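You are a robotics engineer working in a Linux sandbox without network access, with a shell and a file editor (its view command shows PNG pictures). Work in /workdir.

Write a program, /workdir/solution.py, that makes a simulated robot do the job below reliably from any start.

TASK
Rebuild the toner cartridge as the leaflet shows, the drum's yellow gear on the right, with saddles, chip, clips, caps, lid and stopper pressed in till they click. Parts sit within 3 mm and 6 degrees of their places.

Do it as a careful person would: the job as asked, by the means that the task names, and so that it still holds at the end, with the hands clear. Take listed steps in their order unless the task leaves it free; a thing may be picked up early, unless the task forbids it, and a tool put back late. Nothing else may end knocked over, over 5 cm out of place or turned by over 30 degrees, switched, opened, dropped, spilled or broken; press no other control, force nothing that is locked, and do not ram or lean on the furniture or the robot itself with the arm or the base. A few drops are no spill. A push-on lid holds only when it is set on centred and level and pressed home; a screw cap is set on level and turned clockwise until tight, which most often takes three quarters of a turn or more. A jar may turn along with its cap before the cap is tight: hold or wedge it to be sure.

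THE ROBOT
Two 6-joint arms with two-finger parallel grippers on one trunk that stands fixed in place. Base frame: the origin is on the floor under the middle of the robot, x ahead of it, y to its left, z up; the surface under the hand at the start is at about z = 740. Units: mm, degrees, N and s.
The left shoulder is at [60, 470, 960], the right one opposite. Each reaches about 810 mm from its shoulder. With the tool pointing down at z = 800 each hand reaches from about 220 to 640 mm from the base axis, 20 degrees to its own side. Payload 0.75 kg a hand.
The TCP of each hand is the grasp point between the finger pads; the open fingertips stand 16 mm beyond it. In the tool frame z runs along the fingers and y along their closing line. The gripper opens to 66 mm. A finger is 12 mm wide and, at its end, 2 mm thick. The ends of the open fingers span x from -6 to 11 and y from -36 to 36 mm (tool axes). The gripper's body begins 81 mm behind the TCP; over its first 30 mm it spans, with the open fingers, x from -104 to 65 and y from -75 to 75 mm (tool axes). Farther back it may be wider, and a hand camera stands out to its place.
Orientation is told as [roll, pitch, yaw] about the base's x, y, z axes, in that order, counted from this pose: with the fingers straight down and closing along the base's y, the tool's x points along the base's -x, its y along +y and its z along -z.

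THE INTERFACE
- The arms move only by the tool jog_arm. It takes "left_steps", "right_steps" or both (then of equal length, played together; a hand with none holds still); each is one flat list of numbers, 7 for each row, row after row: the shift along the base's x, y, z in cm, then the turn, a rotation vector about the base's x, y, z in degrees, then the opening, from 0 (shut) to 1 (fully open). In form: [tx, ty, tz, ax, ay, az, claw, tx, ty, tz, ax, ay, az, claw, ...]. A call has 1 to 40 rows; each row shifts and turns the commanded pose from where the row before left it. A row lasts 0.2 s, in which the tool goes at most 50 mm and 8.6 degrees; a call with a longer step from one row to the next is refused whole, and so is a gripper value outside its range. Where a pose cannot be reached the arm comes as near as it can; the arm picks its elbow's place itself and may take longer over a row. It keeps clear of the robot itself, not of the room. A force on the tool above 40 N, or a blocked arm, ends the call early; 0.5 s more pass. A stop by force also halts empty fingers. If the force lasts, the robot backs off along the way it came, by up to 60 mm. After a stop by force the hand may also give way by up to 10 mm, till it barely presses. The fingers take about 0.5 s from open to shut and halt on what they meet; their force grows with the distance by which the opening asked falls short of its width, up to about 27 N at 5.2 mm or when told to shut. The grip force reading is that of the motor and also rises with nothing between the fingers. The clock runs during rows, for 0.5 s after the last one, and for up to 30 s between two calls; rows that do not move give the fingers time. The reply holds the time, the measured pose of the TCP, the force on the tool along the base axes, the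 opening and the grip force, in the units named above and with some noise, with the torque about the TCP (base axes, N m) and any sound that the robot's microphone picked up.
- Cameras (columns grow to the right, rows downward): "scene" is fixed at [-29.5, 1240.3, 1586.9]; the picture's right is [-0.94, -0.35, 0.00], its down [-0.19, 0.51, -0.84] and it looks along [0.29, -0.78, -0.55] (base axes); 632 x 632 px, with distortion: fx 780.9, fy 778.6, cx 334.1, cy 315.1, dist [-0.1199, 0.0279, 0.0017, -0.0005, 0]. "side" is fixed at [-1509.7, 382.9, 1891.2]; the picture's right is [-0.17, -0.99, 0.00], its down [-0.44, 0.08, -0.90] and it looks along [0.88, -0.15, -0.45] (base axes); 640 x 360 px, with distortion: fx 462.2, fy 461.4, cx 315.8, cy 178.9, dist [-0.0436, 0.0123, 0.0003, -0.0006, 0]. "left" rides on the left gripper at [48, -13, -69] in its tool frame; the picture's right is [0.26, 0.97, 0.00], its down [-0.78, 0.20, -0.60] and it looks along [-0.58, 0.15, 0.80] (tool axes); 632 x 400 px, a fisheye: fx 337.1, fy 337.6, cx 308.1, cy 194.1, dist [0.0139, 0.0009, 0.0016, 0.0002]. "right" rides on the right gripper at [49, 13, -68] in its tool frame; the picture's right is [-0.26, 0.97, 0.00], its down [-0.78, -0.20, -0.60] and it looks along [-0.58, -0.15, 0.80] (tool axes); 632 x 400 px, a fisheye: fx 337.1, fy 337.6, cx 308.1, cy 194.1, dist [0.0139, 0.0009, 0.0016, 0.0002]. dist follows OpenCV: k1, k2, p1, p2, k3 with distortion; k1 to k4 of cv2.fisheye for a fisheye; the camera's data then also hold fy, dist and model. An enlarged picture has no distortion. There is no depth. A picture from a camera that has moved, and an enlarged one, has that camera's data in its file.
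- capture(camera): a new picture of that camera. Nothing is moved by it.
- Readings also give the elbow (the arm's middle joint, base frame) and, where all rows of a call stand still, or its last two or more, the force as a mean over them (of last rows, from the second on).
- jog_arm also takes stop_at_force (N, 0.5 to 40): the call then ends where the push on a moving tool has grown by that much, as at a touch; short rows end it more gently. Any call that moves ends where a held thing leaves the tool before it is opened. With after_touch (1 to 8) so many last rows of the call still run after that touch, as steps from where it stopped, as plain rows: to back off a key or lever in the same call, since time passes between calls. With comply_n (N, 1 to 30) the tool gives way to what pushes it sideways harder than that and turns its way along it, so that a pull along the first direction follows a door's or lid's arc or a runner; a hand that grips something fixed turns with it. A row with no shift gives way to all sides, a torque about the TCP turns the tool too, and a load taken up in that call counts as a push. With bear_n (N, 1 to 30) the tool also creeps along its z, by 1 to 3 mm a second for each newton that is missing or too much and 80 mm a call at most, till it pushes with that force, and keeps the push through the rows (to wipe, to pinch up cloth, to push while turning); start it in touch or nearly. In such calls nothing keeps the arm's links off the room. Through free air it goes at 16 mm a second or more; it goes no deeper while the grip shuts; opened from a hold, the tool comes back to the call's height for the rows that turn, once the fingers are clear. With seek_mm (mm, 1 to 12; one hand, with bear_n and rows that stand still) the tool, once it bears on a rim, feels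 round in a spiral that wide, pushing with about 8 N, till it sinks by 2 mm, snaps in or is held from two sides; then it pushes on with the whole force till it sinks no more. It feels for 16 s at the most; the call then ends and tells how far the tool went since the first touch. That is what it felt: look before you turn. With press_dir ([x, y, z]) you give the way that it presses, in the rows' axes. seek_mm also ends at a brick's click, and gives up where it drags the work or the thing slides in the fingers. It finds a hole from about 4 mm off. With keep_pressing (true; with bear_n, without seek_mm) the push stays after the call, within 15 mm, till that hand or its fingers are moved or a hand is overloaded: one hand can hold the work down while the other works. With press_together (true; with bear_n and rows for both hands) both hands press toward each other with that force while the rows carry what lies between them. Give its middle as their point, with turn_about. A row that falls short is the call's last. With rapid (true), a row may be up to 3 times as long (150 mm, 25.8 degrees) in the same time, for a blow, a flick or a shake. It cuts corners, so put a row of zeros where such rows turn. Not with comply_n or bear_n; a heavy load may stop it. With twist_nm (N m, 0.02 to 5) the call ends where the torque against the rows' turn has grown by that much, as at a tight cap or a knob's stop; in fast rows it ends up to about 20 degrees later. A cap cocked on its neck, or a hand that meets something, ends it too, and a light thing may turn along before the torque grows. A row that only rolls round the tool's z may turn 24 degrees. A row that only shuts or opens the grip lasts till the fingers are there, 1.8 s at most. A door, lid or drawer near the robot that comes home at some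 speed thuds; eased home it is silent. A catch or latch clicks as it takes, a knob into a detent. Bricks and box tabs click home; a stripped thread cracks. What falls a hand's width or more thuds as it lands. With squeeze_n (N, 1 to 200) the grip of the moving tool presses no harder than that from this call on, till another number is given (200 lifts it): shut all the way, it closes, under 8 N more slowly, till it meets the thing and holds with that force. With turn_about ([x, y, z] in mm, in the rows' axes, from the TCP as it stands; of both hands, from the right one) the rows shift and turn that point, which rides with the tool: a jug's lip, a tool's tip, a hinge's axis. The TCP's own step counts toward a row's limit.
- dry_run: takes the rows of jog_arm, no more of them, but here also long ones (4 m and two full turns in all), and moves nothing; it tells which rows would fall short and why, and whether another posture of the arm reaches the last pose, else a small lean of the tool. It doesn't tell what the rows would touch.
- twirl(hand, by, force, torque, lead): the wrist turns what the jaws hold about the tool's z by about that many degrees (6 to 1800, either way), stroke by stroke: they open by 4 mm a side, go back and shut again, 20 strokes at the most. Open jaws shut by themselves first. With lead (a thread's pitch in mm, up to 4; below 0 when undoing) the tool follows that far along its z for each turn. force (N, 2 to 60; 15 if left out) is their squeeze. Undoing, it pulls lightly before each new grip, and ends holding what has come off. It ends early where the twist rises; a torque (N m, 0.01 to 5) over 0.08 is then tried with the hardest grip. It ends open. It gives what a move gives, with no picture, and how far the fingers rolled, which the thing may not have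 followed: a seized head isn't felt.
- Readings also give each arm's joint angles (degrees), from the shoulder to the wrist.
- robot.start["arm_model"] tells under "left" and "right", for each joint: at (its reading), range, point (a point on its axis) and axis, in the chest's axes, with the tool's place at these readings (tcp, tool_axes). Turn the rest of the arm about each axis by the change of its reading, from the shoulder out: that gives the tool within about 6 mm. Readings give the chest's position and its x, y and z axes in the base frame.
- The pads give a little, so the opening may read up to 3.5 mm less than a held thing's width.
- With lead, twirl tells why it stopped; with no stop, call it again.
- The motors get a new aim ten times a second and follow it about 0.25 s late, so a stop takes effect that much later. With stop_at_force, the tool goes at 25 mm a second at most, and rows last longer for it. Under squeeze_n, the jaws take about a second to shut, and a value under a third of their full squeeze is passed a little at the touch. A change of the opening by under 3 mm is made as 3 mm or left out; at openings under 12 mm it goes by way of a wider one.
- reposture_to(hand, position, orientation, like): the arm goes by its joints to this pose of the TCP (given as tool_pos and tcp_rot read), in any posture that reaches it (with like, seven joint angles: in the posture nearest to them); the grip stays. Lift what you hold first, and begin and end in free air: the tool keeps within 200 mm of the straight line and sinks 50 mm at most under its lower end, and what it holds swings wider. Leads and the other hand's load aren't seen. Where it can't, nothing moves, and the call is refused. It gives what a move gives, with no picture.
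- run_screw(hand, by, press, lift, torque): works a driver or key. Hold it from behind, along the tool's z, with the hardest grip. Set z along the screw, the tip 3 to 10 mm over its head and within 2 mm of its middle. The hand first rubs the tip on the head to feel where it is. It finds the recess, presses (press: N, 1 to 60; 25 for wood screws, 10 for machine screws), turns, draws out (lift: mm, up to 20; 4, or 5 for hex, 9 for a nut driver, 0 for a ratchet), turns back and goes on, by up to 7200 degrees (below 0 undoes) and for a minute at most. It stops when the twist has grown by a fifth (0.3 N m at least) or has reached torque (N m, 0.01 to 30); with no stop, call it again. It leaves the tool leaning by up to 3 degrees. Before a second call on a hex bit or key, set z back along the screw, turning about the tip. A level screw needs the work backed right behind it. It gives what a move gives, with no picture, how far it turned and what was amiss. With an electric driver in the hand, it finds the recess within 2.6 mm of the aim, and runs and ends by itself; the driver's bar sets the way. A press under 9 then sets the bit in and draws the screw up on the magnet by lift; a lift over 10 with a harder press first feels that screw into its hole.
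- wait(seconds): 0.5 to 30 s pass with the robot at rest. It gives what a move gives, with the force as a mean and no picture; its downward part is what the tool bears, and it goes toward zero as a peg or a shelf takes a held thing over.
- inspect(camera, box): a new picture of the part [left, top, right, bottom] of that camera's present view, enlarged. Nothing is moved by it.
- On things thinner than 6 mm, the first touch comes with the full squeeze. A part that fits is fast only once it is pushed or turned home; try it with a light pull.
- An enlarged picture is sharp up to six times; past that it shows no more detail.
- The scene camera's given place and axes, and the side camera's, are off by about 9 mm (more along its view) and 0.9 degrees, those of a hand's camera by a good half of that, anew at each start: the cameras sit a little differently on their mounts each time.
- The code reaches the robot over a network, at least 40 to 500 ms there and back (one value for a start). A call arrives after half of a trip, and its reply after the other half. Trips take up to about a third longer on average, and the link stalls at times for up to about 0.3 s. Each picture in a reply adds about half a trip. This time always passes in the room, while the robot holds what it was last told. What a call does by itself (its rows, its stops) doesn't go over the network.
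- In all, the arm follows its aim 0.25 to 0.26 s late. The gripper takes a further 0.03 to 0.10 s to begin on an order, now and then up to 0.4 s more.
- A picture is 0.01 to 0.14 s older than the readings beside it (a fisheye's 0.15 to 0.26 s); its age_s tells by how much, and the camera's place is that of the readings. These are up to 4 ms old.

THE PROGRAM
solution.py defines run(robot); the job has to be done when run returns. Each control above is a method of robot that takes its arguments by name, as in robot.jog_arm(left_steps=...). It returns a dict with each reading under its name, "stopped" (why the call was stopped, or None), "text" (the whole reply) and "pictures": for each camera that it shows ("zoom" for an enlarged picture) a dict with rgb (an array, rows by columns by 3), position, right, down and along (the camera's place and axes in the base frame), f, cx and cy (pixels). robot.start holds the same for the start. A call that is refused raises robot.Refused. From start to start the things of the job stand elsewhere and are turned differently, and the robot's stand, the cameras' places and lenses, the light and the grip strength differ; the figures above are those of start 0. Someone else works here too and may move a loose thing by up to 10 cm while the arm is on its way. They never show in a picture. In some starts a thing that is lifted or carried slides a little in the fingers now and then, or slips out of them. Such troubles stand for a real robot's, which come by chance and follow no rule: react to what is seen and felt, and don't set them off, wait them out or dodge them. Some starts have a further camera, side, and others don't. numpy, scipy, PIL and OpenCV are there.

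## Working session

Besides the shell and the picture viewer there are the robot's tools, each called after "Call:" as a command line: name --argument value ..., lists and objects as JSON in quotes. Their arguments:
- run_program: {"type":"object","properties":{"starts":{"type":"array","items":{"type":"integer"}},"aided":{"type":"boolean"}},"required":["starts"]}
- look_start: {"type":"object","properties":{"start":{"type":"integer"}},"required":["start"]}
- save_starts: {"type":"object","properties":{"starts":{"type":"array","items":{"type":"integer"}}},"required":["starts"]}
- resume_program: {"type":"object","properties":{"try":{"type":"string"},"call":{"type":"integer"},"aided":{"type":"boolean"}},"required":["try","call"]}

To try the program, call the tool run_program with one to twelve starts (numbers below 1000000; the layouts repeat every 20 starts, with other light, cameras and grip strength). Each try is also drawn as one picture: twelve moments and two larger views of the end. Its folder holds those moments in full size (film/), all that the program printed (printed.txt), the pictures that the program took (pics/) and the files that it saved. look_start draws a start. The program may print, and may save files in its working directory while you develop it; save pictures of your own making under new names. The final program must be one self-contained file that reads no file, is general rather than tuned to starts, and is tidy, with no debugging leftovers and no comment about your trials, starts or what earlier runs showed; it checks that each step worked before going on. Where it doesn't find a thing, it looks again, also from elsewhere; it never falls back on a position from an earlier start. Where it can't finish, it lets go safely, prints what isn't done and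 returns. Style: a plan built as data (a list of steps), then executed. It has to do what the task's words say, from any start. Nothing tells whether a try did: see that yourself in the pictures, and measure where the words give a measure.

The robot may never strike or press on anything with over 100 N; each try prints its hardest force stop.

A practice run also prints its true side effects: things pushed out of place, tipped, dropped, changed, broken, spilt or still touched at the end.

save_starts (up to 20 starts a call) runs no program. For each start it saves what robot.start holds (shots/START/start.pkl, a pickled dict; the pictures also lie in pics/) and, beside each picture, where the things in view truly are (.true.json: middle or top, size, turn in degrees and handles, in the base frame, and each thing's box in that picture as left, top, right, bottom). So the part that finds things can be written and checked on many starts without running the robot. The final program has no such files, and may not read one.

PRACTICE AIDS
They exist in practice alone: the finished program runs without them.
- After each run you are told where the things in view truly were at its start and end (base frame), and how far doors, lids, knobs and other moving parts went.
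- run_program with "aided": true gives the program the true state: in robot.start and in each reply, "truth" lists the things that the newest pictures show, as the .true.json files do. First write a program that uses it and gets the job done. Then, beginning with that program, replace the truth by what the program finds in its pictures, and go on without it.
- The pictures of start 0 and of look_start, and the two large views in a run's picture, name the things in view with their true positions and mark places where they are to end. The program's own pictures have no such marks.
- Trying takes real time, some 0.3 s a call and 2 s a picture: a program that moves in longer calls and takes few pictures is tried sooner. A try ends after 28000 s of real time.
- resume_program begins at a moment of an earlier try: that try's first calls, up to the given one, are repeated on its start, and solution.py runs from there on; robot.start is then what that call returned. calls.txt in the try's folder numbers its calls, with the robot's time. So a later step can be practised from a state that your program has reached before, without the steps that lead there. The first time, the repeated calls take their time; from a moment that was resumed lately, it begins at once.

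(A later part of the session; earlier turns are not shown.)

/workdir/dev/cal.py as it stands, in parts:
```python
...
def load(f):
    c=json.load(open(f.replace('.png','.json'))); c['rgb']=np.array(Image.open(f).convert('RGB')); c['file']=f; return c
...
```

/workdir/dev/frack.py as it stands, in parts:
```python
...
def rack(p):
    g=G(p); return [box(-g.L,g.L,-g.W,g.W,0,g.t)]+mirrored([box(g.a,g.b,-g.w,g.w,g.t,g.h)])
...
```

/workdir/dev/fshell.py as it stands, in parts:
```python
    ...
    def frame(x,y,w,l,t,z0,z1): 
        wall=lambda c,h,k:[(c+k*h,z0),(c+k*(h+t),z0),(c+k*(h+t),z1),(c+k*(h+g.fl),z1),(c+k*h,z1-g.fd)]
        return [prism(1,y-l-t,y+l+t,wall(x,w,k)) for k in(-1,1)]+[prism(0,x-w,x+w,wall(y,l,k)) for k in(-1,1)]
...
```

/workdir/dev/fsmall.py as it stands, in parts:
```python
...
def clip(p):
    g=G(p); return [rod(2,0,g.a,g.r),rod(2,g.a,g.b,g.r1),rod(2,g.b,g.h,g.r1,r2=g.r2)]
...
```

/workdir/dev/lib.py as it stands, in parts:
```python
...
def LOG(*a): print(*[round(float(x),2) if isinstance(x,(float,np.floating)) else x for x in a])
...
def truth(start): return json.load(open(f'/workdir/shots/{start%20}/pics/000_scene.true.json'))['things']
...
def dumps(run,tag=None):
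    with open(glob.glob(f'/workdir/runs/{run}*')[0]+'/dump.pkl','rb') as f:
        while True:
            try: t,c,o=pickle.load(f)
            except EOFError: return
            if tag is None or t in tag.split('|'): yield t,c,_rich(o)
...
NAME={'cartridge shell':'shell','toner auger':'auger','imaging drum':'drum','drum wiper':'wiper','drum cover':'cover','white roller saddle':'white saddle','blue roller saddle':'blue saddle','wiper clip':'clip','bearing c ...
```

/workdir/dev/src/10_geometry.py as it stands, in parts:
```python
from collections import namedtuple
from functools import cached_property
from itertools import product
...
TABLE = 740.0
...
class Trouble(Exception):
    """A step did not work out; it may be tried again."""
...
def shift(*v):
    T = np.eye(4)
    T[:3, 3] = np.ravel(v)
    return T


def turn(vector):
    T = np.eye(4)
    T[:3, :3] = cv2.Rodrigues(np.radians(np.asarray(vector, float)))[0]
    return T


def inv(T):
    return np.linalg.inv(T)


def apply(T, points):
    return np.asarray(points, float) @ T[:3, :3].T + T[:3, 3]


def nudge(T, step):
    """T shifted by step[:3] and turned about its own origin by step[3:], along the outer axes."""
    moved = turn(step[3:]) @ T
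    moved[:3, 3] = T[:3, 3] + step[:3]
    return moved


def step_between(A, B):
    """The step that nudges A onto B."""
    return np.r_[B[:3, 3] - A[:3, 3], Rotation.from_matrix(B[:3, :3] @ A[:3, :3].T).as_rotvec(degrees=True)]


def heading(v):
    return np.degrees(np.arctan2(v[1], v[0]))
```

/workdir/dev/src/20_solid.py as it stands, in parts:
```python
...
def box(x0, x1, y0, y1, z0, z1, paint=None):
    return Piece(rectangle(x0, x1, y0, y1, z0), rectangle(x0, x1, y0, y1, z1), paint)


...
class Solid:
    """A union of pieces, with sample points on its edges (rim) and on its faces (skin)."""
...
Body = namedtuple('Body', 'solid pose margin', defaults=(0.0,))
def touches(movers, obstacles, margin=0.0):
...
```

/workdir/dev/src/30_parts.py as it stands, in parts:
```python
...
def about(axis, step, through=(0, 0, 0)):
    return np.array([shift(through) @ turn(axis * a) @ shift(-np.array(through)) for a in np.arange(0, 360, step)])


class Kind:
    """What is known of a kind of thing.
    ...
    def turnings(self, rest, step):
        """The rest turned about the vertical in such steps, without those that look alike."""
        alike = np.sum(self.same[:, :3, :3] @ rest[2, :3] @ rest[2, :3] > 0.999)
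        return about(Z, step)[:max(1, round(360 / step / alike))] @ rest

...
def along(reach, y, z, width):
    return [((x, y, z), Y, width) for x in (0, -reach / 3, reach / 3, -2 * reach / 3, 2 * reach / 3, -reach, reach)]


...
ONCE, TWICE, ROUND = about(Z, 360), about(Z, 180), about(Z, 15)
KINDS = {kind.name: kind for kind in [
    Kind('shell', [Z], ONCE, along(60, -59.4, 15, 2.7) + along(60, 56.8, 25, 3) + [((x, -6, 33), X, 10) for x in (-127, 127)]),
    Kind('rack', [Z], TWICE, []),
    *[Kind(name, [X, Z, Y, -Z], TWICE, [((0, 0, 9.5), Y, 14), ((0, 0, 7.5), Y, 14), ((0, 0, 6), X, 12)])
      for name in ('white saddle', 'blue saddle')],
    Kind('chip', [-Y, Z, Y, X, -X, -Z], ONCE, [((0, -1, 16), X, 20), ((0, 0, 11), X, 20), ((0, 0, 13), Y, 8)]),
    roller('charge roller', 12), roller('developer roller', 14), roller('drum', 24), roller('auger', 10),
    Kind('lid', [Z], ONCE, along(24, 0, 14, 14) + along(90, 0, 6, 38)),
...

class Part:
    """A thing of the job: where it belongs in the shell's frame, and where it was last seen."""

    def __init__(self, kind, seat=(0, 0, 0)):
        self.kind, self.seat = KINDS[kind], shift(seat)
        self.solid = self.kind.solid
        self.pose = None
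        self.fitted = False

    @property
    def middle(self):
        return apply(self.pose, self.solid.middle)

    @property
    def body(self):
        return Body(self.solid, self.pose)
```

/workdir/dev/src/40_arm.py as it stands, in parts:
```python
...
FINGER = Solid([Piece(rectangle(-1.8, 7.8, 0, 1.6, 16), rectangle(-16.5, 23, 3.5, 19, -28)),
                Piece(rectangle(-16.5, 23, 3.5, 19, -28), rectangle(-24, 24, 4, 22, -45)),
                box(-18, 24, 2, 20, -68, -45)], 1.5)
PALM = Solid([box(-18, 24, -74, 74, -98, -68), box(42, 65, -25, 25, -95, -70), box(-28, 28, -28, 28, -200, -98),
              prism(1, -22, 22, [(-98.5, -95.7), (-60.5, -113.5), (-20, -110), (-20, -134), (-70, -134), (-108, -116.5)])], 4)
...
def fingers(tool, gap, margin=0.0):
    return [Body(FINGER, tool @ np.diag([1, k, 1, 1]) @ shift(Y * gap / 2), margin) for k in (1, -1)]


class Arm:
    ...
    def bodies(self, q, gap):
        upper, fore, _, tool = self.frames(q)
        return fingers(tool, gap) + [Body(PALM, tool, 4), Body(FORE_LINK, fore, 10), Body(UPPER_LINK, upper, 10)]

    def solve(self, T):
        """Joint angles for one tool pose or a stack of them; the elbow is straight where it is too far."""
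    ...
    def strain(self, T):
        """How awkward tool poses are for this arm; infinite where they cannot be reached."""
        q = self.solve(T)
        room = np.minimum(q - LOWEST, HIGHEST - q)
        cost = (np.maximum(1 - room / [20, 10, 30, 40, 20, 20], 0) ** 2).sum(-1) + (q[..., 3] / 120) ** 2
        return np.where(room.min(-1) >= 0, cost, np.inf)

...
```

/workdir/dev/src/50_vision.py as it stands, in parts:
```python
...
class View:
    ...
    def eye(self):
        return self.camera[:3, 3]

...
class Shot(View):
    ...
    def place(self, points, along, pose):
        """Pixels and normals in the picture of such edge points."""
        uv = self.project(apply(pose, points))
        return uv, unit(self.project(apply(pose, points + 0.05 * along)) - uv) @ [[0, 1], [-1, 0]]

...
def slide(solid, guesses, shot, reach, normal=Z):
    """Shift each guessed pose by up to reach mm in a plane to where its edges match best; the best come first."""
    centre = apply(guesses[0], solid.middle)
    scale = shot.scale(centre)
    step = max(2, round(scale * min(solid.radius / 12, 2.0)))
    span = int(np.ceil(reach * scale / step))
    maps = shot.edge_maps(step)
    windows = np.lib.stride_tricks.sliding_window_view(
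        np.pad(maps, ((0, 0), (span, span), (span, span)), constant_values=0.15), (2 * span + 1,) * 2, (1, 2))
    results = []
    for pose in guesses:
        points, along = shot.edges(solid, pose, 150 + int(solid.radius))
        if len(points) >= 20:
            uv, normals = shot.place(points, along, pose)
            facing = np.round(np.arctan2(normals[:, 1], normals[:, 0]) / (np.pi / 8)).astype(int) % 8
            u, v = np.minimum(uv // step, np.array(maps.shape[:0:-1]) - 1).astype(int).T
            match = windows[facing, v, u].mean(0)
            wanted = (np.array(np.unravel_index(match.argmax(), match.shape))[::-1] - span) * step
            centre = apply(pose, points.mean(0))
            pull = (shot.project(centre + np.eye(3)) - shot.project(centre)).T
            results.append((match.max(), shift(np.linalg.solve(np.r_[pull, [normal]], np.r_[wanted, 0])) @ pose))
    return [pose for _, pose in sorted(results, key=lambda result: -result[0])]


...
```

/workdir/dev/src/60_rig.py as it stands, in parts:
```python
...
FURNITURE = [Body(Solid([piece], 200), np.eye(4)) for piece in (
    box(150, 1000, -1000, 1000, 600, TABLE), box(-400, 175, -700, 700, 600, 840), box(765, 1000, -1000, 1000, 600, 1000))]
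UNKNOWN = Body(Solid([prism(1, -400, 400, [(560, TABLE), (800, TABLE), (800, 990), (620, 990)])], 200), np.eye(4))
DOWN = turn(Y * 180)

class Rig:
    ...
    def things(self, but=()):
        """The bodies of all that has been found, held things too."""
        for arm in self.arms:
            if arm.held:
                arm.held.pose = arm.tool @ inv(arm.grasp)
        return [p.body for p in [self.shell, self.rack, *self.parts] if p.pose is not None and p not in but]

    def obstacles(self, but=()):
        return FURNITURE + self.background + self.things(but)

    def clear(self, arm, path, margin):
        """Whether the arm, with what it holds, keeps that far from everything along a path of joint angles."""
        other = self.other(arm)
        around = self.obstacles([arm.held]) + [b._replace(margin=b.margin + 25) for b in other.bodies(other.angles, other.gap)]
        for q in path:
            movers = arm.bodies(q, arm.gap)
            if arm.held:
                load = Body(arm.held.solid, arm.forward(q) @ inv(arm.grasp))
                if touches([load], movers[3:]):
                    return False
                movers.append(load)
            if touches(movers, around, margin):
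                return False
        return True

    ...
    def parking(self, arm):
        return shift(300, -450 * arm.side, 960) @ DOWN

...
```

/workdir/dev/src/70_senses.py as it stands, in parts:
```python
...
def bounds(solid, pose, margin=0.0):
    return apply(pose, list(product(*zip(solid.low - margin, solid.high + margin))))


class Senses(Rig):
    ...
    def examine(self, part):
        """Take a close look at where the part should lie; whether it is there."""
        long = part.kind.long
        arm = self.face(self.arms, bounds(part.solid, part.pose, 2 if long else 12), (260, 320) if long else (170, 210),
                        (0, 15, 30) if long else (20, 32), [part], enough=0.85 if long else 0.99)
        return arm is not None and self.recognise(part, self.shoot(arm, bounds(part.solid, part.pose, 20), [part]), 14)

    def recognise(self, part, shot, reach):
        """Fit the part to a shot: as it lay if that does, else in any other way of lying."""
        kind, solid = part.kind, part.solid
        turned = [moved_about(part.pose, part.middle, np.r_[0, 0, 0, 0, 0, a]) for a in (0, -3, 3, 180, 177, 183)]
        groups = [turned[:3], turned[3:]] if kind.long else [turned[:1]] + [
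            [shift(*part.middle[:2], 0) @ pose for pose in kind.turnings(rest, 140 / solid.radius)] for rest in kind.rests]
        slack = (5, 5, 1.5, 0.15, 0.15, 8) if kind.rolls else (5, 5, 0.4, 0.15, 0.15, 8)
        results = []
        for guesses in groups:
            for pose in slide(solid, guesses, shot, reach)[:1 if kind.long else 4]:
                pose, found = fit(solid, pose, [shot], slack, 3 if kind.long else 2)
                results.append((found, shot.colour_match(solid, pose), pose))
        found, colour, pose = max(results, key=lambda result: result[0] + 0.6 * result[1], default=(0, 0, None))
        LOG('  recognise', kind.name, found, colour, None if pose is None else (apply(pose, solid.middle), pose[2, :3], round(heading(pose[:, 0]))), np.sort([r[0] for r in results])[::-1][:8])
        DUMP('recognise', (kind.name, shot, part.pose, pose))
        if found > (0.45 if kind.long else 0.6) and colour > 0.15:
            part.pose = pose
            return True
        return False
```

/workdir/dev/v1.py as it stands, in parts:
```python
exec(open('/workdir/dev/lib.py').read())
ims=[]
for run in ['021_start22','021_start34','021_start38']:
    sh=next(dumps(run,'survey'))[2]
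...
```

```bash
cd /workdir; export OMP_NUM_THREADS=1 OPENBLAS_NUM_THREADS=1; cat >> dev/lib.py <<'E'
def sub(f,a,b):
    f=glob.glob('/workdir/dev/src/'+f+'*')[0]; s=open(f).read(); assert s.count(a)==1,(f,a,s.count(a)); open(f,'w').write(s.replace(a,b))
E
cat > dev/ed.py <<'E'
import glob
def _f(f): return glob.glob('/workdir/dev/src/'+f+'*')[0]
def sub(f,a,b):
    f=_f(f); s=open(f).read(); assert s.count(a)==1,(f,a,s.count(a)); open(f,'w').write(s.replace(a,b))
def redef(f,name,text):
    """replace the def/class called name (with its body) by text"""
    import re
    f=_f(f); L=open(f).read().split('\n'); idx=[i for i,l in enumerate(L) if re.match(r'\s*(def|class) '+name+r'\b',l)]; assert len(idx)==1,(name,idx)
    i=idx[0]; ind=len(L[i])-len(L[i].lstrip()); j=i+1
    while j<len(L) and (not L[j].strip() or len(L[j])-len(L[j].lstrip())>ind): j+=1
    while not L[j-1].strip(): j-=1
    new=text.strip('\n').split('\n') if text.strip() else []
    open(f,'w').write('\n'.join(L[:i]+new+L[j+(0 if new else 1):]))
E
python3 - <<'E'
exec(open('/workdir/dev/ed.py').read())
sub('50',"step = max(2, round(scale * min(solid.radius / 12, 2.0)))","step = max(2, round(scale * (2.0 if solid.radius > 50 else 0.8)))")
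sub('70',"slack, 3 if kind.long else 2)","slack, 4 if kind.long else 2)")
exec(open('/workdir/dev/lib.py').read())
class S(Senses):
    def __init__(s): pass
for t,c,(name,shot,before,after) in dumps('021_start38','recognise'):
    p=Part(name); p.pose=before; t=time.time(); S().recognise(p,shot,14)
E
```

```text
  recognise charge roller 0.95 0.92 (array([407.09, 282.29, 762.62]), array([-0.01, -0.01,  1.  ]), -68) [0.95 0.95]
  recognise developer roller 0.86 0.89 (array([504.73, 319.2 , 762.62]), array([-0.01, -0.  ,  1.  ]), 111) [0.86 0.84]
  recognise drum 0.75 0.88 (array([580.33, 406.05, 756.28]), array([-0.04,  0.03,  1.  ]), 92) [0.75 0.63]
  recognise auger 0.7 0.88 (array([456.6 , 298.78, 763.38]), array([ 0., -0.,  1.]), -69) [0.7  0.69]
  recognise lid 0.8 0.89 (array([ 500.26, -318.55,  750.57]), array([-0., -0.,  1.]), -89) [0.8  0.55]
  recognise wiper 0.71 0.48 (array([ 415.64, -352.8 ,  745.75]), array([-0., -0.,  1.]), -105) [0.71 0.31]
  recognise cover 0.97 0.99 (array([ 622.09, -326.73,  744.4 ]), array([-0.,  0.,  1.]), 83) [0.97 0.97]
  recognise white saddle 0.42 0.72 (array([ 388.16, -452.67,  747.5 ]), array([-0.,  0., -1.]), 165) [0.42 0.42 0.42 0.35 0.33 0.31 0.31 0.31]
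  recognise blue saddle 0.97 0.93 (array([464.09, 124.19, 745.87]), array([1., 0., 0.]), -144) [0.97 0.97 0.96 0.56 0.47 0.43 0.41 0.38]
  recognise chip 0.78 0.93 (array([438.13, -82.61, 743.78]), array([ 0., -1.,  0.]), -127) [0.78 0.78 0.78 0.69 0.69 0.67 0.67 0.47]
  recognise stopper 0.9 1.0 (array([ 319.79, -191.92,  750.85]), array([-0.,  0.,  1.]), 7) [0.9  0.89 0.42 0.39 0.38 0.38 0.37 0.36]
  recognise cap 0.79 0.79 (array([352.13,  72.96, 745.87]), array([1., 0., 0.]), -34) [0.79 0.79 0.62 0.51 0.51 0.51 0.45 0.44]
  recognise cap 0.88 0.52 (array([379.78,   0.47, 745.78]), array([ 1., -0.,  0.]), 113) [0.88 0.88 0.88 0.57 0.56 0.56 0.31 0.28]
  recognise clip 0.92 0.95 (array([ 328.3 , -101.94,  746.68]), array([-0.,  0.,  1.]), 0) [0.92 0.92 0.87 0.37 0.37 0.32 0.31]
  recognise clip 0.93 0.99 (array([ 426.56, -135.79,  746.66]), array([-0., -0.,  1.]), -78) [0.93 0.93 0.88 0.37 0.36 0.3  0.29]
```

```bash
cd /workdir; export OMP_NUM_THREADS=1 OPENBLAS_NUM_THREADS=1; cat > dev/src/75_planner.py <<'E'
# ---------------------------------------------------------------- choosing how to take a thing and where to leave it

PLAY, BACK, LIFT = 7.0, 45.0, 50.0
TRANSFER_COST = 1.5

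Grasps = namedtuple('Grasps', 'poses tips widths costs')
# An arm takes a thing at one pose and leaves it at another; grasp is the tool's pose in the thing's frame.
Transfer = namedtuple('Transfer', 'arm grasp width start end final')


@cache
def grasps_of(kind):
    """All the ways to hold a kind of thing: poses and fingertip corners by symmetry and grasp."""
    poses, widths, costs = [], [], []
    angles = range(-50, 51, 10) if kind.long else range(0, 360, 10)
    for (middle, closing, width), angle, (depth, shallow) in product(kind.grips, angles, ((0, 0.5), (2, 0.25), (4.5, 0.05), (8, 0))):
        tip = shift(middle) @ turn(Z * 90 * closing[0]) @ turn(Y * (180 + angle)) @ shift(Z * depth)
        for pose in tip @ TWICE @ shift(-3, 0, -16):
            if (depth > 2 or not kind.long) and not touches(fingers(pose, width + 1), [Body(kind.solid, np.eye(4))]):
                poses.append(pose)
                widths.append(width)
                costs.append(shallow + (middle[0] / 70) ** 2 + 0.2 * (width != kind.grips[0][2]))
    corners = np.array([[(x, k * (width + PLAY) / 2, 16, 1) for x in (-1.8, 7.8) for k in (-1, 1)] for width in widths])
    poses = kind.same[:, None] @ np.array(poses)
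    return Grasps(poses, poses[..., :3, :] @ corners.transpose(0, 2, 1), widths, np.array(costs))


class Stand:
    """A pose at which a thing may be taken or left, and what each hold (an arm and a grasp) costs there."""

    def __init__(self, arms, kind, pose, around, care=0.6):
        self.arms, self.pose, self.around = arms, pose, around
        self.grasps, self.checked = grasps_of(kind), set()
        up = pose[2, :3]
        lean = np.degrees(np.arccos(np.clip(-self.grasps.poses[..., :3, 2] @ up, -1, 1)))
        usable = (lean < 56) & ((up @ self.grasps.tips).min(-1) + pose[2, 3] > TABLE + 1.2)
        tools = pose @ self.grasps.poses[usable]
        glance = np.degrees(np.arccos(np.clip(tools[:, 2, :3] @ (0.47, 0, -0.88), -1, 1)))
        awkward = care * ((lean[usable] / 45) ** 2 + np.maximum(glance / 35 - 1.2, 0) ** 2)
        self.costs = np.full((len(arms), *usable.shape), np.inf, 'f4')
        for arm, costs in zip(arms, self.costs):
            strains = arm.strain(np.array([tools, shift(Z * LIFT) @ tools, tools @ shift(-Z * BACK)]))
            costs[usable] = awkward + (1, 0.2, 0.2) @ strains
        self.costs += self.grasps.costs
        self.best = self.costs.min(1).ravel()

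    def choice(self, hold):
        """The indices of the arm, the best symmetry and the grasp."""
        k, g = divmod(hold, len(self.grasps.widths))
        return k, self.costs[k, :, g].argmin(), g

    def confirm(self, hold):
        """Whether the hand has room for that hold; if it has not, the choice is struck out."""
        k, s, g = self.choice(hold)
        arm, tool, gap = self.arms[k], self.pose @ self.grasps.poses[s, g], self.grasps.widths[g] + PLAY
        ways = [(tool, 1), (tool @ shift(-Z * 15), 1), (shift(Z * 15) @ tool, 1), (tool @ shift(-Z * BACK), 8), (shift(Z * LIFT) @ tool, 8)]
        if (k, s, g) in self.checked or not any(touches(arm.bodies(arm.solve(pose), gap), self.around, margin) for pose, margin in ways):
            self.checked.add((k, s, g))
            return True
        self.costs[k, s, g] = np.inf
        self.best[hold] = self.costs[k, :, g].min()
        return False


def cheapest_chain(start, spots, end, direct):
    """The cost and the (stand, hold) pairs of the best way from start to end, over two spots at most."""
    table = np.array([spot.best for spot in spots])
    while True:
        onward, links = [end.best], []
        for _ in range(2 if spots else 0):
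            take = table + onward[-1]
            leave = table + (take.min(1) + TRANSFER_COST)[:, None]
            onward.append(leave.min(0))
            links.append((leave, take))
        totals = start.best + np.array(onward)
        totals[0] += 0 if direct else np.inf
        stops, hold = np.unravel_index(totals.argmin(), totals.shape)
        if totals.min() == np.inf:
            return np.inf, []
        chain, visited = [(start, hold)], []
        for leave, take in links[:stops][::-1]:
            k = leave[:, hold].argmin()
            chain += [(spots[k], hold), (spots[k], take[k].argmin())]
            hold = take[k].argmin()
            visited.append(k)
        chain.append((end, hold))
        if all(stand.confirm(hold) for stand, hold in chain[::-1]):
            return totals.min(), chain
        for k in visited:
            table[k] = spots[k].best


class Planner(Senses):
    """The rig, able to work out how a thing gets to its place."""

    def assembly(self, pose):
        """The shell with what is fitted to it, were it at that pose."""
        return [Body(self.shell.solid, pose)] + [Body(part.solid, pose @ part.seat) for part in self.parts if part.fitted]

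    def workplace(self):
        """Where the shell should stand for both arms to reach all of it; as it is, if it is about there."""
        pose = self.shell.pose
        facing = 90 * np.sign(heading(pose[:, 0]))
        x = max(410, self.edge + 125)
        if -30 < pose[0, 3] - x < 25 and abs(pose[1, 3]) < 65 and abs(heading(pose[:, 0]) - facing) < 12:
            return pose
        places = [shift(x, y, TABLE) @ turn(Z * facing) for y in sorted(range(-50, 51, 10), key=lambda y: abs(y - pose[1, 3] / 2))]
        return next((place for place in places if not touches([self.rack.body], self.track(place), 3)), places[0])

    def track(self, place):
        """The room that the shell sweeps on its way to a place."""
        step = step_between(self.shell.pose, place)
        return [Body(FOOTPRINT, nudge(self.shell.pose, step * share)) for share in np.linspace(0, 1, 4)]

    def spots(self, part):
        """Poses on the free table at which a part may be put down."""
        kind, around = part.kind, self.things([part]) + self.background + self.track(self.workplace())
        cells = [np.array([x, y, TABLE + 3]) for x in np.arange(self.edge + 32, 520, 20) for y in range(-480, 481, 20)]
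        room = np.min([solid.depth(apply(inv(pose), cells)) for solid, pose, _ in around], 0)
        chosen = []
        for k in np.argsort(-np.minimum(room, 45) + np.abs(np.array(cells)[:, 1]) / 50):
            if room[k] > 30 and len(chosen) < 24 and all(np.linalg.norm(cells[k] - other) > 55 for other in chosen):
                chosen.append(cells[k])
        rests = kind.rests[:1 if kind.long else 2]
        poses = [shift(*cell[:2], 0) @ pose for cell in chosen for rest in rests for pose in kind.turnings(rest, 30)]
        return [pose for pose in poses if bounds(part.solid, pose)[:, 0].min() > self.edge + 12
                and not touches([Body(part.solid, pose)], around, 15)]

    def next_transfer(self, part, direct=True):
        """The first transfer on the best way from where a part lies to its seat."""
        kind, shell = part.kind, self.workplace()
        around = self.obstacles([part])
        start = Stand(self.arms, kind, part.pose, around)
        end = Stand(self.arms, kind, shell @ part.seat, around if direct else FURNITURE + self.assembly(shell), 1.0)
        cost, chain = cheapest_chain(start, [], end, direct)
        if cost > TRANSFER_COST + 1:
            cost, chain = cheapest_chain(start, [Stand(self.arms, kind, pose, around) for pose in self.spots(part)], end, direct)
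        if not chain:
            raise Trouble('no grasp takes the %s from where it lies to its place' % kind.name)
        LOG('plan', kind.name, cost, [(s.choice(h)[0], s.pose[:3, 3].round().tolist(), round(np.degrees(np.arccos(min(1, -(s.pose @ s.grasps.poses[s.choice(h)[1:]])[2, 2])))), round(float(s.best[h]), 1)) for s, h in chain])
        return self.transfer_of(kind, chain)

    def transfer_of(self, kind, chain):
        (start, hold), (end, _) = chain[:2]
        (k, s, g), (_, t, _) = start.choice(hold), end.choice(hold)
        grasp = start.grasps.poses[s, g]
        pose = end.pose @ kind.same[t] @ inv(kind.same[s])
        return Transfer(self.arms[k], grasp, start.grasps.widths[g], start.pose, pose, len(chain) == 2)
E
python3 - <<'E'
exec(open('/workdir/dev/ed.py').read())
sub('10','from functools import cached_property','from functools import cache, cached_property')
sub('60',"DOWN = turn(Y * 180)","FOOTPRINT = Solid([box(-144, 144, -88, 70, 0, 50)], 20)\nDOWN = turn(Y * 180)")
sub('60','''        for arm in self.arms:
            if arm.held:
                arm.held.pose = arm.tool @ inv(arm.grasp)
''','''        for arm in self.arms:
            if arm.held:
                arm.held.pose = arm.tool @ inv(arm.grasp)
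        for part in self.parts:
            if part.fitted:
                part.pose = self.shell.pose @ part.seat
''')
sub('60',"movers = arm.bodies(q, arm.gap)","movers = arm.bodies(q, max(arm.gap, arm.opening))")
redef('30','roller','''
def roller(name, width, ends_alike=True):
    same = np.concatenate([about(X, 10) @ end for end in (TWICE if ends_alike else ONCE)])
    return Kind(name, [Z], same, along(51, 0, 0, width), rolls=True)
''')
sub('30',"roller('drum', 24)","roller('drum', 24, False)")
redef('30','Part','''
class Part:
    """A thing of the job: where it belongs in the shell's frame, and where it was last seen.

    entry: how high above its seat it first meets what guides it there
    """

    def __init__(self, kind, seat=(0, 0, 0), entry=0.0, clicks=False):
        self.kind, self.seat, self.entry, self.clicks = KINDS[kind], shift(seat), entry, clicks
        self.name, self.solid = kind, self.kind.solid
        self.pose = None
        self.fitted = False

    @property
    def middle(self):
        return apply(self.pose, self.solid.middle)

    @property
    def body(self):
        return Body(self.solid, self.pose)
''')
E
cat > dev/src/90_plan.py <<'E'
# ---------------------------------------------------------------- the job

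def leaflet():
    """The parts in the leaflet's order: kind, seat in the shell, height of entry, and whether it clicks."""
    return [
        Part('chip', (-69.85, -69.05, 4), 8, clicks=True),
        Part('white saddle', (-108, -27.95, 4), 5, clicks=True),
        Part('blue saddle', (108, -27.95, 4), 5, clicks=True),
        Part('charge roller', (0, -27.95, 16.5), 8.5),
        Part('developer roller', (0, 4.15, 27), 20),
        Part('drum', (0, -16.9, 32), 20),
        Part('auger', (0, 39.2, 16), 19),
        Part('lid', (0, 38.7, 27), 5, clicks=True),
        Part('wiper', (0, -48.5, 29.8), 11.2),
        Part('stopper', (85, 38.7, 30), 6, clicks=True),
        Part('cap', (-127.5, -8.35, 40), 7, clicks=True),
        Part('cap', (127.5, -8.35, 40), 7, clicks=True),
        Part('clip', (-112, -48.5, 31.8), 9.2, clicks=True),
        Part('clip', (112, -48.5, 31.8), 9.2, clicks=True),
        Part('cover', (0, -8.35, 44.8), 8.2),
    ]
E
cat > dev/plansim.py <<'E'
exec(open('/workdir/dev/lib.py').read())
class Fake: pass
def world(st):
    rb=Fake(); rb.start=pickle.load(open(f'/workdir/shots/{st%20}/start.pkl','rb'))
    r=Planner(rb,leaflet()); r.edge=min(290,min(t['centre'][0] for t in truth(st))-25); 
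    for a in r.arms: a.reading=a.solve(r.parking(a))
    rng=np.random.default_rng(st)
    for t in truth(st):
        n=NAME.get(t['name'],t['name']); k=KINDS[n]; c=np.array(t['centre'])
        rest=k.rests[0] if k.long or t['tilt']==0 and n in('clip','stopper') or t['tilt']==90 else k.rests[1]
        if k.rolls and c[2]>760: rest=shift(0,0,16)@rest
        P=shift(c[0],c[1],0)@turn(Z*t['yaw'])@rest
        if n=='shell': r.shell.pose=P
        else: next(p for p in r.parts if p.name==n and p.pose is None).pose=P
        if n=='auger': r.rack.pose=shift(c[0]+26*np.cos(np.radians(t['yaw']+90)),c[1]+26*np.sin(np.radians(t['yaw']+90)),TABLE)@turn(Z*t['yaw'])
    r.background=[UNKNOWN._replace(pose=shift(r.shell.middle[0]-470,0,0))]
    return r
if __name__=='__main__':
  for st in map(int,sys.argv[1:]):
    r=world(st); t0=time.time(); W=r.workplace(); print('==',st,r.edge,r.shell.pose[:3,3],W[:3,3])
    try:
        for p in r.parts:
            if touches([p.body],r.track(W),3): p.pose=r.next_transfer(p,False).end
        print('drag',cheapest_chain(Stand(r.arms,r.shell.kind,r.shell.pose,r.obstacles([r.shell])),[],Stand(r.arms,r.shell.kind,W,r.obstacles([r.shell])),True)[0]); r.shell.pose=W
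        for p in r.parts:
            for _ in range(4):
                t=r.next_transfer(p); p.pose=t.end
                if t.final: p.fitted=True; break
    except Trouble as e: print('TROUBLE',e)
    print('time',time.time()-t0)
E
python3 dev/plansim.py 0 2>&1 | cut -c1-230
```

```text
== 0 246.0 [540.39  75.67 740.  ] [410.  40. 740.]
plan chip 6.26 [(np.int64(0), [416.0, 140.0, 744.0], 0, 0.2), (np.int64(0), [418.0, 251.0, 744.0], 0, 0.2), (np.int64(0), [418.0, 251.0, 744.0], 40, 1.4), (np.int64(0), [278.0, 240.0, 740.0], 50, 1.3), (np.int64(0), [278.0, 240.0,
TROUBLE no grasp takes the white saddle from where it lies to its place
time 1.9222393035888672
```

```bash
cd /workdir; export OMP_NUM_THREADS=1 OPENBLAS_NUM_THREADS=1; python3 - <<'E'
exec(open('/workdir/dev/ed.py').read())
sub('75',"[(s.choice(h)[0], s.pose[:3, 3].round().tolist(), round(np.degrees(np.arccos(min(1, -(s.pose @ s.grasps.poses[s.choice(h)[1:]])[2, 2])))), round(float(s.best[h]), 1)) for s, h in chain])","' '.join('%s(%d,%d,up%d)%d°w%d=%.1f' % ('LR'[s.choice(h)[0]], *s.pose[:2, 3], np.abs(s.pose[2, :3]).argmax(), round(np.degrees(np.arccos(min(1, -(s.pose @ s.grasps.poses[s.choice(h)[1:]])[2, 2])))), s.grasps.widths[s.choice(h)[2]], s.best[h]) for s, h in chain))")
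exec(open('/workdir/dev/plansim.py').read().split("if __name__")[0])
r=world(0); W=r.workplace(); r.shell.pose=W
for p in r.parts[:3]:
    st=Stand(r.arms,p.kind,W@p.seat,FURNITURE+r.assembly(W),1.0); G=st.grasps; print(p.name,G.poses.shape,np.isfinite(st.best).sum())
    why={}
    for k,s,g in np.argwhere(np.isfinite(st.costs)):
        arm=r.arms[k]; tool=st.pose@G.poses[s,g]; gap=G.widths[g]+PLAY
        ways = [(tool, 1), (tool @ shift(-Z * 15), 1), (shift(Z * 15) @ tool, 1), (tool @ shift(-Z * BACK), 8), (shift(Z * LIFT) @ tool, 8)]
        res=tuple(''.join(str(int(touches([b],st.around,m))) for b in arm.bodies(arm.solve(P),gap)) for P,m in ways)
        why.setdefault(res,[]).append((int(k),round(np.degrees(np.arcsin(G.poses[s,g][0,2]))),G.widths[g],round(float(apply(G.poses[s,g],[3,0,16])[2]),1),round(float(st.costs[k,s,g]),1)))
    for k,v in sorted(why.items()): print('  ',k,len(v),sorted(v,key=lambda x:x[-1])[:3])
E
```

```text
chip (1, 864, 4, 4) 264
   ('00000', '00000', '00000', '00000', '00000') 38 [(0, 0, 20, 11.5, 0.1), (0, 0, 20, 11.5, 0.1), (0, 0, 20, 11.6, 0.1)]
   ('00000', '00000', '00000', '00100', '00000') 3 [(0, 0, 20, 13.1, 3.0), (0, 0, 20, 14.7, 3.2), (0, 0, 20, 16.0, 3.4)]
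   ('00100', '00100', '00100', '00100', '00000') 3 [(0, 0, 20, 12.1, 0.7), (0, 0, 20, 14.3, 0.9), (0, 0, 20, 16.0, 1.2)]
   ('00100', '00100', '00100', '00100', '00100') 6 [(0, 0, 20, 12.6, 1.3), (0, 0, 20, 14.5, 1.5), (0, 0, 20, 16.0, 1.7)]
   ('01000', '00000', '00000', '00000', '00000') 17 [(0, 0, 8, 11.0, 0.4), (0, -10, 8, 11.0, 0.5), (0, 10, 8, 11.0, 0.5)]
   ('01000', '01000', '00000', '01000', '00000') 1 [(0, 50, 8, 13.0, 2.9)]
   ('01100', '00000', '00000', '00000', '00000') 1 [(1, -50, 8, 13.0, 3.9)]
   ('10000', '00000', '00000', '00000', '00000') 16 [(0, 0, 8, 11.0, 0.4), (0, -10, 8, 11.0, 0.5), (0, 10, 8, 11.0, 0.5)]
   ('10000', '10000', '00000', '00000', '00000') 1 [(0, 40, 8, 13.0, 2.8)]
   ('10000', '10000', '00000', '10000', '00000') 1 [(0, 50, 8, 13.0, 4.0)]
   ('10100', '00100', '00100', '00100', '00000') 1 [(1, -50, 8, 13.0, 2.9)]
   ('11000', '00000', '00000', '00000', '00000') 110 [(0, 0, 20, 8.0, 0.0), (0, 0, 20, 8.0, 0.0), (0, 0, 20, 3.0, 0.0)]
   ('11000', '00000', '00000', '00100', '00000') 4 [(0, 0, 20, 10.9, 2.9), (0, 0, 20, 8.1, 3.0), (0, 0, 20, 9.7, 3.2)]
   ('11000', '00100', '00000', '00100', '00000') 3 [(0, 0, 20, 9.1, 0.7), (0, 0, 20, 7.1, 0.7), (0, 0, 20, 4.1, 0.7)]
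   ('11000', '01000', '00000', '00000', '00000') 6 [(0, -20, 8, 5.5, 0.6), (0, 20, 8, 5.5, 0.6), (1, -20, 8, 5.5, 1.5)]
   ('11000', '01000', '00000', '01000', '00000') 1 [(0, 50, 8, 11.7, 2.7)]
   ('11000', '01000', '01000', '00000', '00000') 4 [(1, -30, 8, 6.1, 0.9), (0, -30, 8, 6.1, 1.1), (0, 30, 8, 6.1, 1.2)]
   ('11000', '01000', '01000', '01000', '00000') 3 [(0, 40, 8, 6.9, 1.8), (0, 50, 8, 7.9, 2.4), (0, 50, 8, 10.1, 2.5)]
   ('11000', '10000', '00000', '00000', '00000') 6 [(0, -20, 8, 5.5, 0.4), (0, 20, 8, 5.5, 0.6), (1, -20, 8, 5.5, 1.1)]
   ('11000', '10000', '00000', '10000', '00000') 1 [(0, 50, 8, 11.7, 3.8)]
   ('11000', '10000', '10000', '00000', '00000') 4 [(0, -30, 8, 6.1, 0.7), (1, -30, 8, 6.1, 0.7), (0, 30, 8, 6.1, 1.4)]
   ('11000', '10000', '10000', '10000', '00000') 3 [(0, 40, 8, 6.9, 2.3), (0, 50, 8, 7.9, 3.5), (0, 50, 8, 10.1, 3.6)]
   ('11000', '11000', '00000', '00000', '00000') 12 [(0, 0, 20, 3.5, 0.2), (0, 0, 20, 3.5, 0.3), (0, 0, 20, 7.1, 0.5)]
   ('11010', '00000', '00000', '00000', '00000') 1 [(0, 0, 20, 5.9, 2.9)]
   ('11100', '00100', '00100', '00100', '00000') 2 [(0, 0, 20, 9.3, 0.9), (0, 0, 20, 11.0, 1.2)]
   ('11100', '00100', '00100', '00100', '00100') 5 [(0, 0, 20, 9.9, 1.2), (0, 0, 20, 7.6, 1.3), (0, 0, 20, 4.9, 1.3)]
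   ('11100', '01000', '00000', '00000', '00000') 3 [(1, -50, 8, 10.1, 3.4), (1, -50, 8, 7.9, 3.4), (1, -50, 8, 11.7, 3.6)]
   ('11100', '10100', '00100', '00100', '00000') 3 [(1, -50, 8, 10.1, 2.4), (1, -50, 8, 7.9, 2.4), (1, -50, 8, 11.7, 2.6)]
   ('11110', '00100', '00100', '00100', '00100') 5 [(0, 0, 20, 10.9, 1.9), (0, 0, 20, 8.1, 1.9), (0, 0, 20, 5.9, 1.9)]
white saddle (2, 864, 4, 4) 286
   ('01000', '00000', '00000', '00000', '00000') 12 [(0, -10, 14, 7.5, 0.3), (0, -10, 14, 7.5, 0.3), (0, -10, 14, 9.5, 0.6)]
   ('01000', '01000', '00000', '00000', '00000') 2 [(0, -10, 14, 7.5, 0.6), (0, -10, 14, 7.5, 0.6)]
   ('01000', '01000', '01000', '00000', '00000') 2 [(0, 0, 12, 6.0, 0.7), (0, 0, 12, 6.0, 0.7)]
   ('10000', '00000', '00000', '00000', '00000') 12 [(0, -10, 14, 7.5, 0.3), (0, -10, 14, 7.5, 0.3), (0, -10, 14, 9.5, 0.6)]
   ('10000', '10000', '10000', '00000', '00000') 2 [(0, 0, 12, 6.0, 0.7), (0, 0, 12, 6.0, 0.7)]
   ('11000', '00000', '00000', '00000', '00000') 40 [(0, 0, 14, 7.5, 0.2), (0, 0, 14, 7.5, 0.2), (0, 0, 14, 9.5, 0.5)]
   ('11000', '00000', '01000', '00000', '00000') 8 [(0, -30, 14, 5.8, 0.7), (0, -30, 14, 5.8, 0.7), (0, -40, 14, 6.1, 1.6)]
   ('11000', '00000', '10000', '00000', '00000') 22 [(0, -30, 14, 5.6, 0.8), (0, -30, 14, 5.6, 0.8), (0, -30, 14, 5.8, 1.0)]
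   ('11000', '01000', '00000', '00000', '00000') 2 [(0, 10, 14, 9.5, 0.6), (0, 10, 14, 9.5, 0.6)]
   ('11000', '01000', '01000', '00000', '00000') 56 [(0, 0, 14, 1.5, 0.0), (0, 0, 14, 1.5, 0.0), (0, 0, 14, 5.0, 0.1)]
   ('11000', '01000', '01000', '01000', '00000') 30 [(0, 0, 14, -0.5, 0.0), (0, 0, 14, -0.5, 0.0), (0, -10, 14, -0.4, 0.1)]
   ('11000', '01000', '01000', '01000', '01000') 14 [(0, 0, 12, -2.0, 0.2), (0, 0, 12, -2.0, 0.2), (0, 0, 12, -1.9, 0.3)]
   ('11000', '01000', '01000', '01100', '00000') 4 [(0, 0, 12, 4.5, 1.8), (0, 0, 12, 4.5, 1.8), (0, 0, 12, 6.0, 2.1)]
   ('11000', '01000', '01000', '01100', '01000') 2 [(0, 0, 12, 2.6, 1.6), (0, 0, 12, 2.6, 1.6)]
   ('11000', '01000', '11000', '00000', '00000') 2 [(0, 30, 14, 9.5, 1.3), (0, 30, 14, 9.5, 1.3)]
   ('11000', '10000', '00000', '00000', '00000') 2 [(0, 10, 14, 9.5, 0.6), (0, 10, 14, 9.5, 0.6)]
   ('11000', '10000', '10000', '00000', '00000') 48 [(0, 0, 14, 1.5, 0.0), (0, 0, 14, 1.5, 0.0), (0, 0, 14, 5.0, 0.1)]
   ('11000', '10000', '10000', '10000', '00000') 34 [(0, 0, 14, -0.5, 0.0), (0, 0, 14, -0.5, 0.0), (0, -10, 14, -0.4, 0.1)]
   ('11000', '10000', '10000', '10000', '10000') 14 [(0, 0, 12, -2.0, 0.2), (0, 0, 12, -2.0, 0.2), (0, 0, 12, -1.9, 0.3)]
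   ('11000', '10000', '11000', '00000', '00000') 4 [(0, 20, 14, 9.5, 0.8), (0, 20, 14, 9.5, 0.8), (0, 30, 14, 9.5, 1.5)]
   ('11000', '11000', '01000', '00000', '00000') 6 [(0, 10, 14, 5.1, 0.1), (0, 10, 14, 5.1, 0.1), (0, 10, 14, 7.5, 0.3)]
   ('11000', '11000', '10000', '00000', '00000') 6 [(0, 10, 14, 7.5, 0.3), (0, 10, 14, 5.5, 0.3), (0, 10, 14, 7.5, 0.3)]
   ('11000', '11000', '11000', '00000', '00000') 36 [(0, 10, 14, 5.1, 0.1), (0, 10, 14, 1.6, 0.1), (0, 10, 14, 1.6, 0.1)]
   ('11000', '11000', '11000', '01000', '00000') 8 [(0, 10, 14, -0.4, 0.1), (0, 10, 14, -0.4, 0.1), (0, 20, 14, 2.0, 0.3)]
   ('11000', '11000', '11000', '10000', '00000') 6 [(0, 10, 14, -0.4, 0.1), (0, 10, 14, -0.4, 0.1), (0, 20, 14, 2.0, 0.3)]
   ('11000', '11000', '11000', '11000', '00000') 76 [(0, 20, 14, -0.0, 0.3), (0, 20, 14, -0.0, 0.3), (0, 20, 14, -0.0, 0.3)]
   ('11010', '11000', '10000', '00000', '00000') 2 [(0, 0, 12, 6.0, 3.8), (0, 0, 12, 6.0, 3.8)]
   ('11010', '11000', '10000', '11000', '00000') 2 [(0, 0, 12, 4.7, 3.6), (0, 0, 12, 4.7, 3.6)]
   ('11010', '11000', '10000', '11000', '10000') 2 [(0, 0, 12, 3.1, 3.4), (0, 0, 12, 3.1, 3.4)]
   ('11100', '00000', '00000', '00100', '00000') 4 [(1, -50, 14, 9.5, 2.7), (1, -50, 14, 9.5, 2.7), (1, -50, 14, 7.5, 2.8)]
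   ('11100', '00000', '01000', '00100', '00000') 12 [(1, -50, 14, 6.6, 2.4), (1, -50, 14, 6.6, 2.4), (1, -50, 14, 8.2, 2.5)]
   ('11100', '11000', '11000', '11000', '00000') 10 [(0, 50, 14, 4.4, 2.0), (0, 50, 14, 4.4, 2.0), (0, 50, 14, 6.6, 2.1)]
   ('11110', '11000', '01000', '00100', '00000') 2 [(0, 0, 12, 6.0, 2.7), (0, 0, 12, 6.0, 2.7)]
   ('11110', '11000', '01000', '11100', '00000') 2 [(0, 0, 12, 4.7, 2.5), (0, 0, 12, 4.7, 2.5)]
   ('11110', '11000', '01000', '11100', '01000') 2 [(0, 0, 12, 3.1, 2.3), (0, 0, 12, 3.1, 2.3)]
blue saddle (2, 864, 4, 4) 412
   ('01000', '00000', '00000', '00000', '00000') 14 [(1, 10, 14, 7.5, 0.3), (1, 10, 14, 7.5, 0.3), (1, 10, 14, 9.5, 0.6)]
   ('01000', '01000', '01000', '00000', '00000') 2 [(1, 0, 12, 6.0, 0.7), (1, 0, 12, 6.0, 0.7)]
   ('10000', '00000', '00000', '00000', '00000') 12 [(1, 10, 14, 7.5, 0.3), (1, 10, 14, 7.5, 0.3), (1, 10, 14, 9.5, 0.6)]
   ('10000', '10000', '00000', '00000', '00000') 2 [(1, 10, 14, 7.5, 0.6), (1, 10, 14, 7.5, 0.6)]
   ('10000', '10000', '10000', '00000', '00000') 2 [(1, 0, 12, 6.0, 0.7), (1, 0, 12, 6.0, 0.7)]
   ('11000', '00000', '00000', '00000', '00000') 44 [(1, 0, 14, 7.5, 0.2), (1, 0, 14, 7.5, 0.2), (0, 20, 14, 7.6, 0.5)]
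   ('11000', '00000', '01000', '00000', '00000') 22 [(0, 30, 14, 5.6, 0.8), (0, 30, 14, 5.6, 0.8), (0, 30, 14, 5.8, 1.0)]
   ('11000', '00000', '10000', '00000', '00000') 8 [(0, 30, 14, 5.8, 0.8), (0, 30, 14, 5.8, 0.8), (0, 40, 14, 6.1, 1.2)]
   ('11000', '01000', '00000', '00000', '00000') 2 [(1, -10, 14, 9.5, 0.6), (1, -10, 14, 9.5, 0.6)]
   ('11000', '01000', '01000', '00000', '00000') 58 [(1, 0, 14, 1.5, 0.0), (1, 0, 14, 1.5, 0.0), (1, 0, 14, 5.0, 0.1)]
   ('11000', '01000', '01000', '01000', '00000') 34 [(1, 0, 14, -0.5, 0.0), (1, 0, 14, -0.5, 0.0), (1, 10, 14, -0.4, 0.1)]
   ('11000', '01000', '01000', '01000', '01000') 16 [(1, 0, 12, -2.0, 0.2), (1, 0, 12, -2.0, 0.2), (1, 0, 12, -1.9, 0.3)]
   ('11000', '01000', '11000', '00000', '00000') 4 [(1, -20, 14, 9.5, 0.8), (1, -20, 14, 9.5, 0.8), (1, -30, 14, 9.5, 1.4)]
   ('11000', '10000', '00000', '00000', '00000') 2 [(1, -10, 14, 9.5, 0.6), (1, -10, 14, 9.5, 0.6)]
   ('11000', '10000', '10000', '00000', '00000') 66 [(1, 0, 14, 1.5, 0.0), (1, 0, 14, 1.5, 0.0), (1, 0, 14, 5.0, 0.1)]
   ('11000', '10000', '10000', '10000', '00000') 26 [(1, 0, 14, -0.5, 0.0), (1, 0, 14, -0.5, 0.0), (1, 10, 14, -0.4, 0.1)]
   ('11000', '10000', '10000', '10000', '10000') 12 [(1, 0, 12, -2.0, 0.2), (1, 0, 12, -2.0, 0.2), (1, 0, 12, -1.9, 0.3)]
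   ('11000', '10000', '10000', '10100', '00000') 8 [(1, 0, 12, 4.5, 1.6), (1, 0, 12, 4.5, 1.6), (1, 0, 12, 6.0, 1.9)]
   ('11000', '10000', '10000', '10100', '10000') 4 [(1, 0, 12, 2.6, 1.4), (1, 0, 12, 2.6, 1.4), (0, 0, 12, 2.6, 2.1)]
   ('11000', '10000', '11000', '00000', '00000') 2 [(1, -30, 14, 9.5, 1.2), (1, -30, 14, 9.5, 1.2)]
   ('11000', '11000', '01000', '00000', '00000') 8 [(1, -10, 14, 7.5, 0.3), (1, -10, 14, 5.5, 0.3), (1, -10, 14, 7.5, 0.3)]
   ('11000', '11000', '01000', '11000', '00000') 2 [(0, 0, 12, 4.7, 4.0), (0, 0, 12, 4.7, 4.0)]
   ('11000', '11000', '01000', '11000', '01000') 4 [(1, 0, 12, 3.1, 3.1), (1, 0, 12, 3.1, 3.1), (0, 0, 12, 3.1, 3.9)]
   ('11000', '11000', '10000', '00000', '00000') 6 [(1, -10, 14, 5.1, 0.1), (1, -10, 14, 5.1, 0.1), (1, -10, 14, 7.5, 0.3)]
   ('11000', '11000', '11000', '00000', '00000') 36 [(1, -10, 14, 5.1, 0.1), (1, -10, 14, 1.6, 0.1), (1, -10, 14, 1.6, 0.1)]
   ('11000', '11000', '11000', '01000', '00000') 6 [(1, -10, 14, -0.4, 0.1), (1, -10, 14, -0.4, 0.1), (1, -20, 14, 2.0, 0.3)]
   ('11000', '11000', '11000', '10000', '00000') 8 [(1, -10, 14, -0.4, 0.1), (1, -10, 14, -0.4, 0.1), (1, -20, 14, 2.0, 0.3)]
   ('11000', '11000', '11000', '11000', '00000') 76 [(1, -20, 14, -0.0, 0.3), (1, -20, 14, -0.0, 0.3), (1, -20, 14, -0.0, 0.3)]
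   ('11010', '11000', '01000', '00000', '00000') 2 [(1, 0, 12, 6.0, 3.6), (1, 0, 12, 6.0, 3.6)]
   ('11010', '11000', '01000', '11000', '00000') 2 [(1, 0, 12, 4.7, 3.3), (1, 0, 12, 4.7, 3.3)]
   ('11100', '00000', '00000', '00100', '00000') 4 [(0, 50, 14, 9.5, 2.4), (0, 50, 14, 7.5, 2.4), (0, 50, 14, 9.5, 2.4)]
   ('11100', '00000', '10000', '00100', '00000') 12 [(0, 50, 14, 4.4, 1.9), (0, 50, 14, 2.4, 1.9), (0, 50, 14, 4.4, 1.9)]
   ('11100', '11000', '10000', '11100', '00000') 2 [(0, 0, 12, 4.7, 3.0), (0, 0, 12, 4.7, 3.0)]
   ('11100', '11000', '10000', '11100', '10000') 2 [(0, 0, 12, 3.1, 2.9), (0, 0, 12, 3.1, 2.9)]
   ('11100', '11000', '11000', '11000', '00000') 10 [(1, -50, 14, 6.6, 2.1), (1, -50, 14, 4.4, 2.1), (1, -50, 14, 4.6, 2.1)]
   ('11110', '11000', '10000', '00100', '00000') 4 [(1, 0, 12, 6.0, 2.5), (1, 0, 12, 6.0, 2.5), (0, 0, 12, 6.0, 3.2)]
   ('11110', '11000', '10000', '11100', '00000') 2 [(1, 0, 12, 4.7, 2.3), (1, 0, 12, 4.7, 2.3)]
   ('11110', '11000', '10000', '11100', '10000') 2 [(1, 0, 12, 3.1, 2.1), (1, 0, 12, 3.1, 2.1)]
```

```bash
cd /workdir; export OMP_NUM_THREADS=1 OPENBLAS_NUM_THREADS=1; python3 - <<'E'
exec(open('/workdir/dev/lib.py').read())
S=KINDS['shell'].solid
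def clr(tool,gap): return min(S.depth(apply(b.pose,FINGER.probes)).min() for b in fingers(tool,gap))
def palm(tool): 
    p=apply(tool,PALM.probes); return min(S.depth(p).min(),p[:,2].min())
for lean in (20,30,35,40,45,50):
  for flip in (0,180):
    out=[]
    for dx,z in ((0,9.5),(-2,9.5),(0,8.5),(0,11),(-2,11)):
        T=shift(108+dx,-27.95,4+z)@turn(Y*(180-lean))@turn(Z*flip)@shift(-3,0,-16)
        out.append('/'.join('%.1f'%clr(T,g) for g in (14,18,21)))
    print(lean,flip,'dirx %.2f'%T[0,2],'camz %.0f'%apply(T,[48,0,-69])[2],'palm %.0f'%palm(T),' | '.join(out))
E
```

```text
20 0 dirx 0.34 camz 79 palm 43 0.3/-1.1/-2.4 | 0.3/-1.1/-1.8 | -0.3/-1.1/-2.6 | 0.9/-0.9/-1.7 | 0.9/-0.9/-1.6
20 180 dirx 0.34 camz 110 palm 48 0.3/-0.9/-2.4 | 0.3/-0.9/-1.9 | -0.3/-1.4/-2.4 | 0.6/-0.9/-1.9 | 1.1/-0.9/-1.9
30 0 dirx 0.50 camz 66 palm 26 0.2/-1.1/-1.3 | 0.9/-1.1/-1.3 | -0.2/-1.1/-2.3 | 0.9/-0.9/-1.3 | 0.9/0.2/-1.3
30 180 dirx 0.50 camz 111 palm 29 0.3/-0.9/-1.9 | 0.5/-0.4/-1.9 | -0.3/-0.9/-1.9 | 1.1/-0.9/-1.4 | 1.1/-0.4/-1.4
35 0 dirx 0.57 camz 59 palm 23 0.9/-1.1/-1.3 | 0.9/-0.4/-1.3 | 0.7/-1.1/-2.2 | 0.9/-0.1/-1.3 | 0.9/0.2/-1.3
35 180 dirx 0.57 camz 110 palm 26 0.5/-0.4/-1.9 | 0.5/-0.4/-1.0 | 0.3/-0.5/-1.9 | 1.1/-0.4/-1.3 | 1.6/-0.4/-1.0
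40 0 dirx 0.64 camz 51 palm 19 0.9/-1.1/-1.3 | 0.9/0.2/-0.4 | 0.4/-1.1/-1.3 | 0.9/0.2/-1.3 | 0.9/0.2/-0.4
40 180 dirx 0.64 camz 109 palm 14 0.5/-0.4/-1.8 | 1.4/0.2/-0.7 | 0.3/-0.5/-1.8 | 1.1/-0.4/-1.2 | 1.6/0.2/-0.7
45 0 dirx 0.71 camz 43 palm 10 0.9/0.2/-1.3 | 1.1/0.7/-0.0 | 0.1/0.1/-1.3 | 0.9/0.2/-1.3 | 2.2/0.7/-0.0
45 180 dirx 0.71 camz 107 palm 8 0.9/-0.4/-0.7 | 1.1/0.8/-0.2 | 0.1/-0.4/-0.7 | 1.6/-0.4/-0.7 | 1.6/0.8/-0.2
50 0 dirx 0.77 camz 35 palm 5 0.8/0.2/-0.3 | 0.8/0.8/-0.0 | -0.2/-0.2/-0.3 | 1.5/0.2/-0.3 | 2.2/1.5/-0.0
50 180 dirx 0.77 camz 104 palm 4 0.8/0.5/-0.7 | 0.8/0.8/0.6 | -0.2/-0.2/-0.7 | 1.6/0.5/-0.7 | 2.3/0.8/0.6
```

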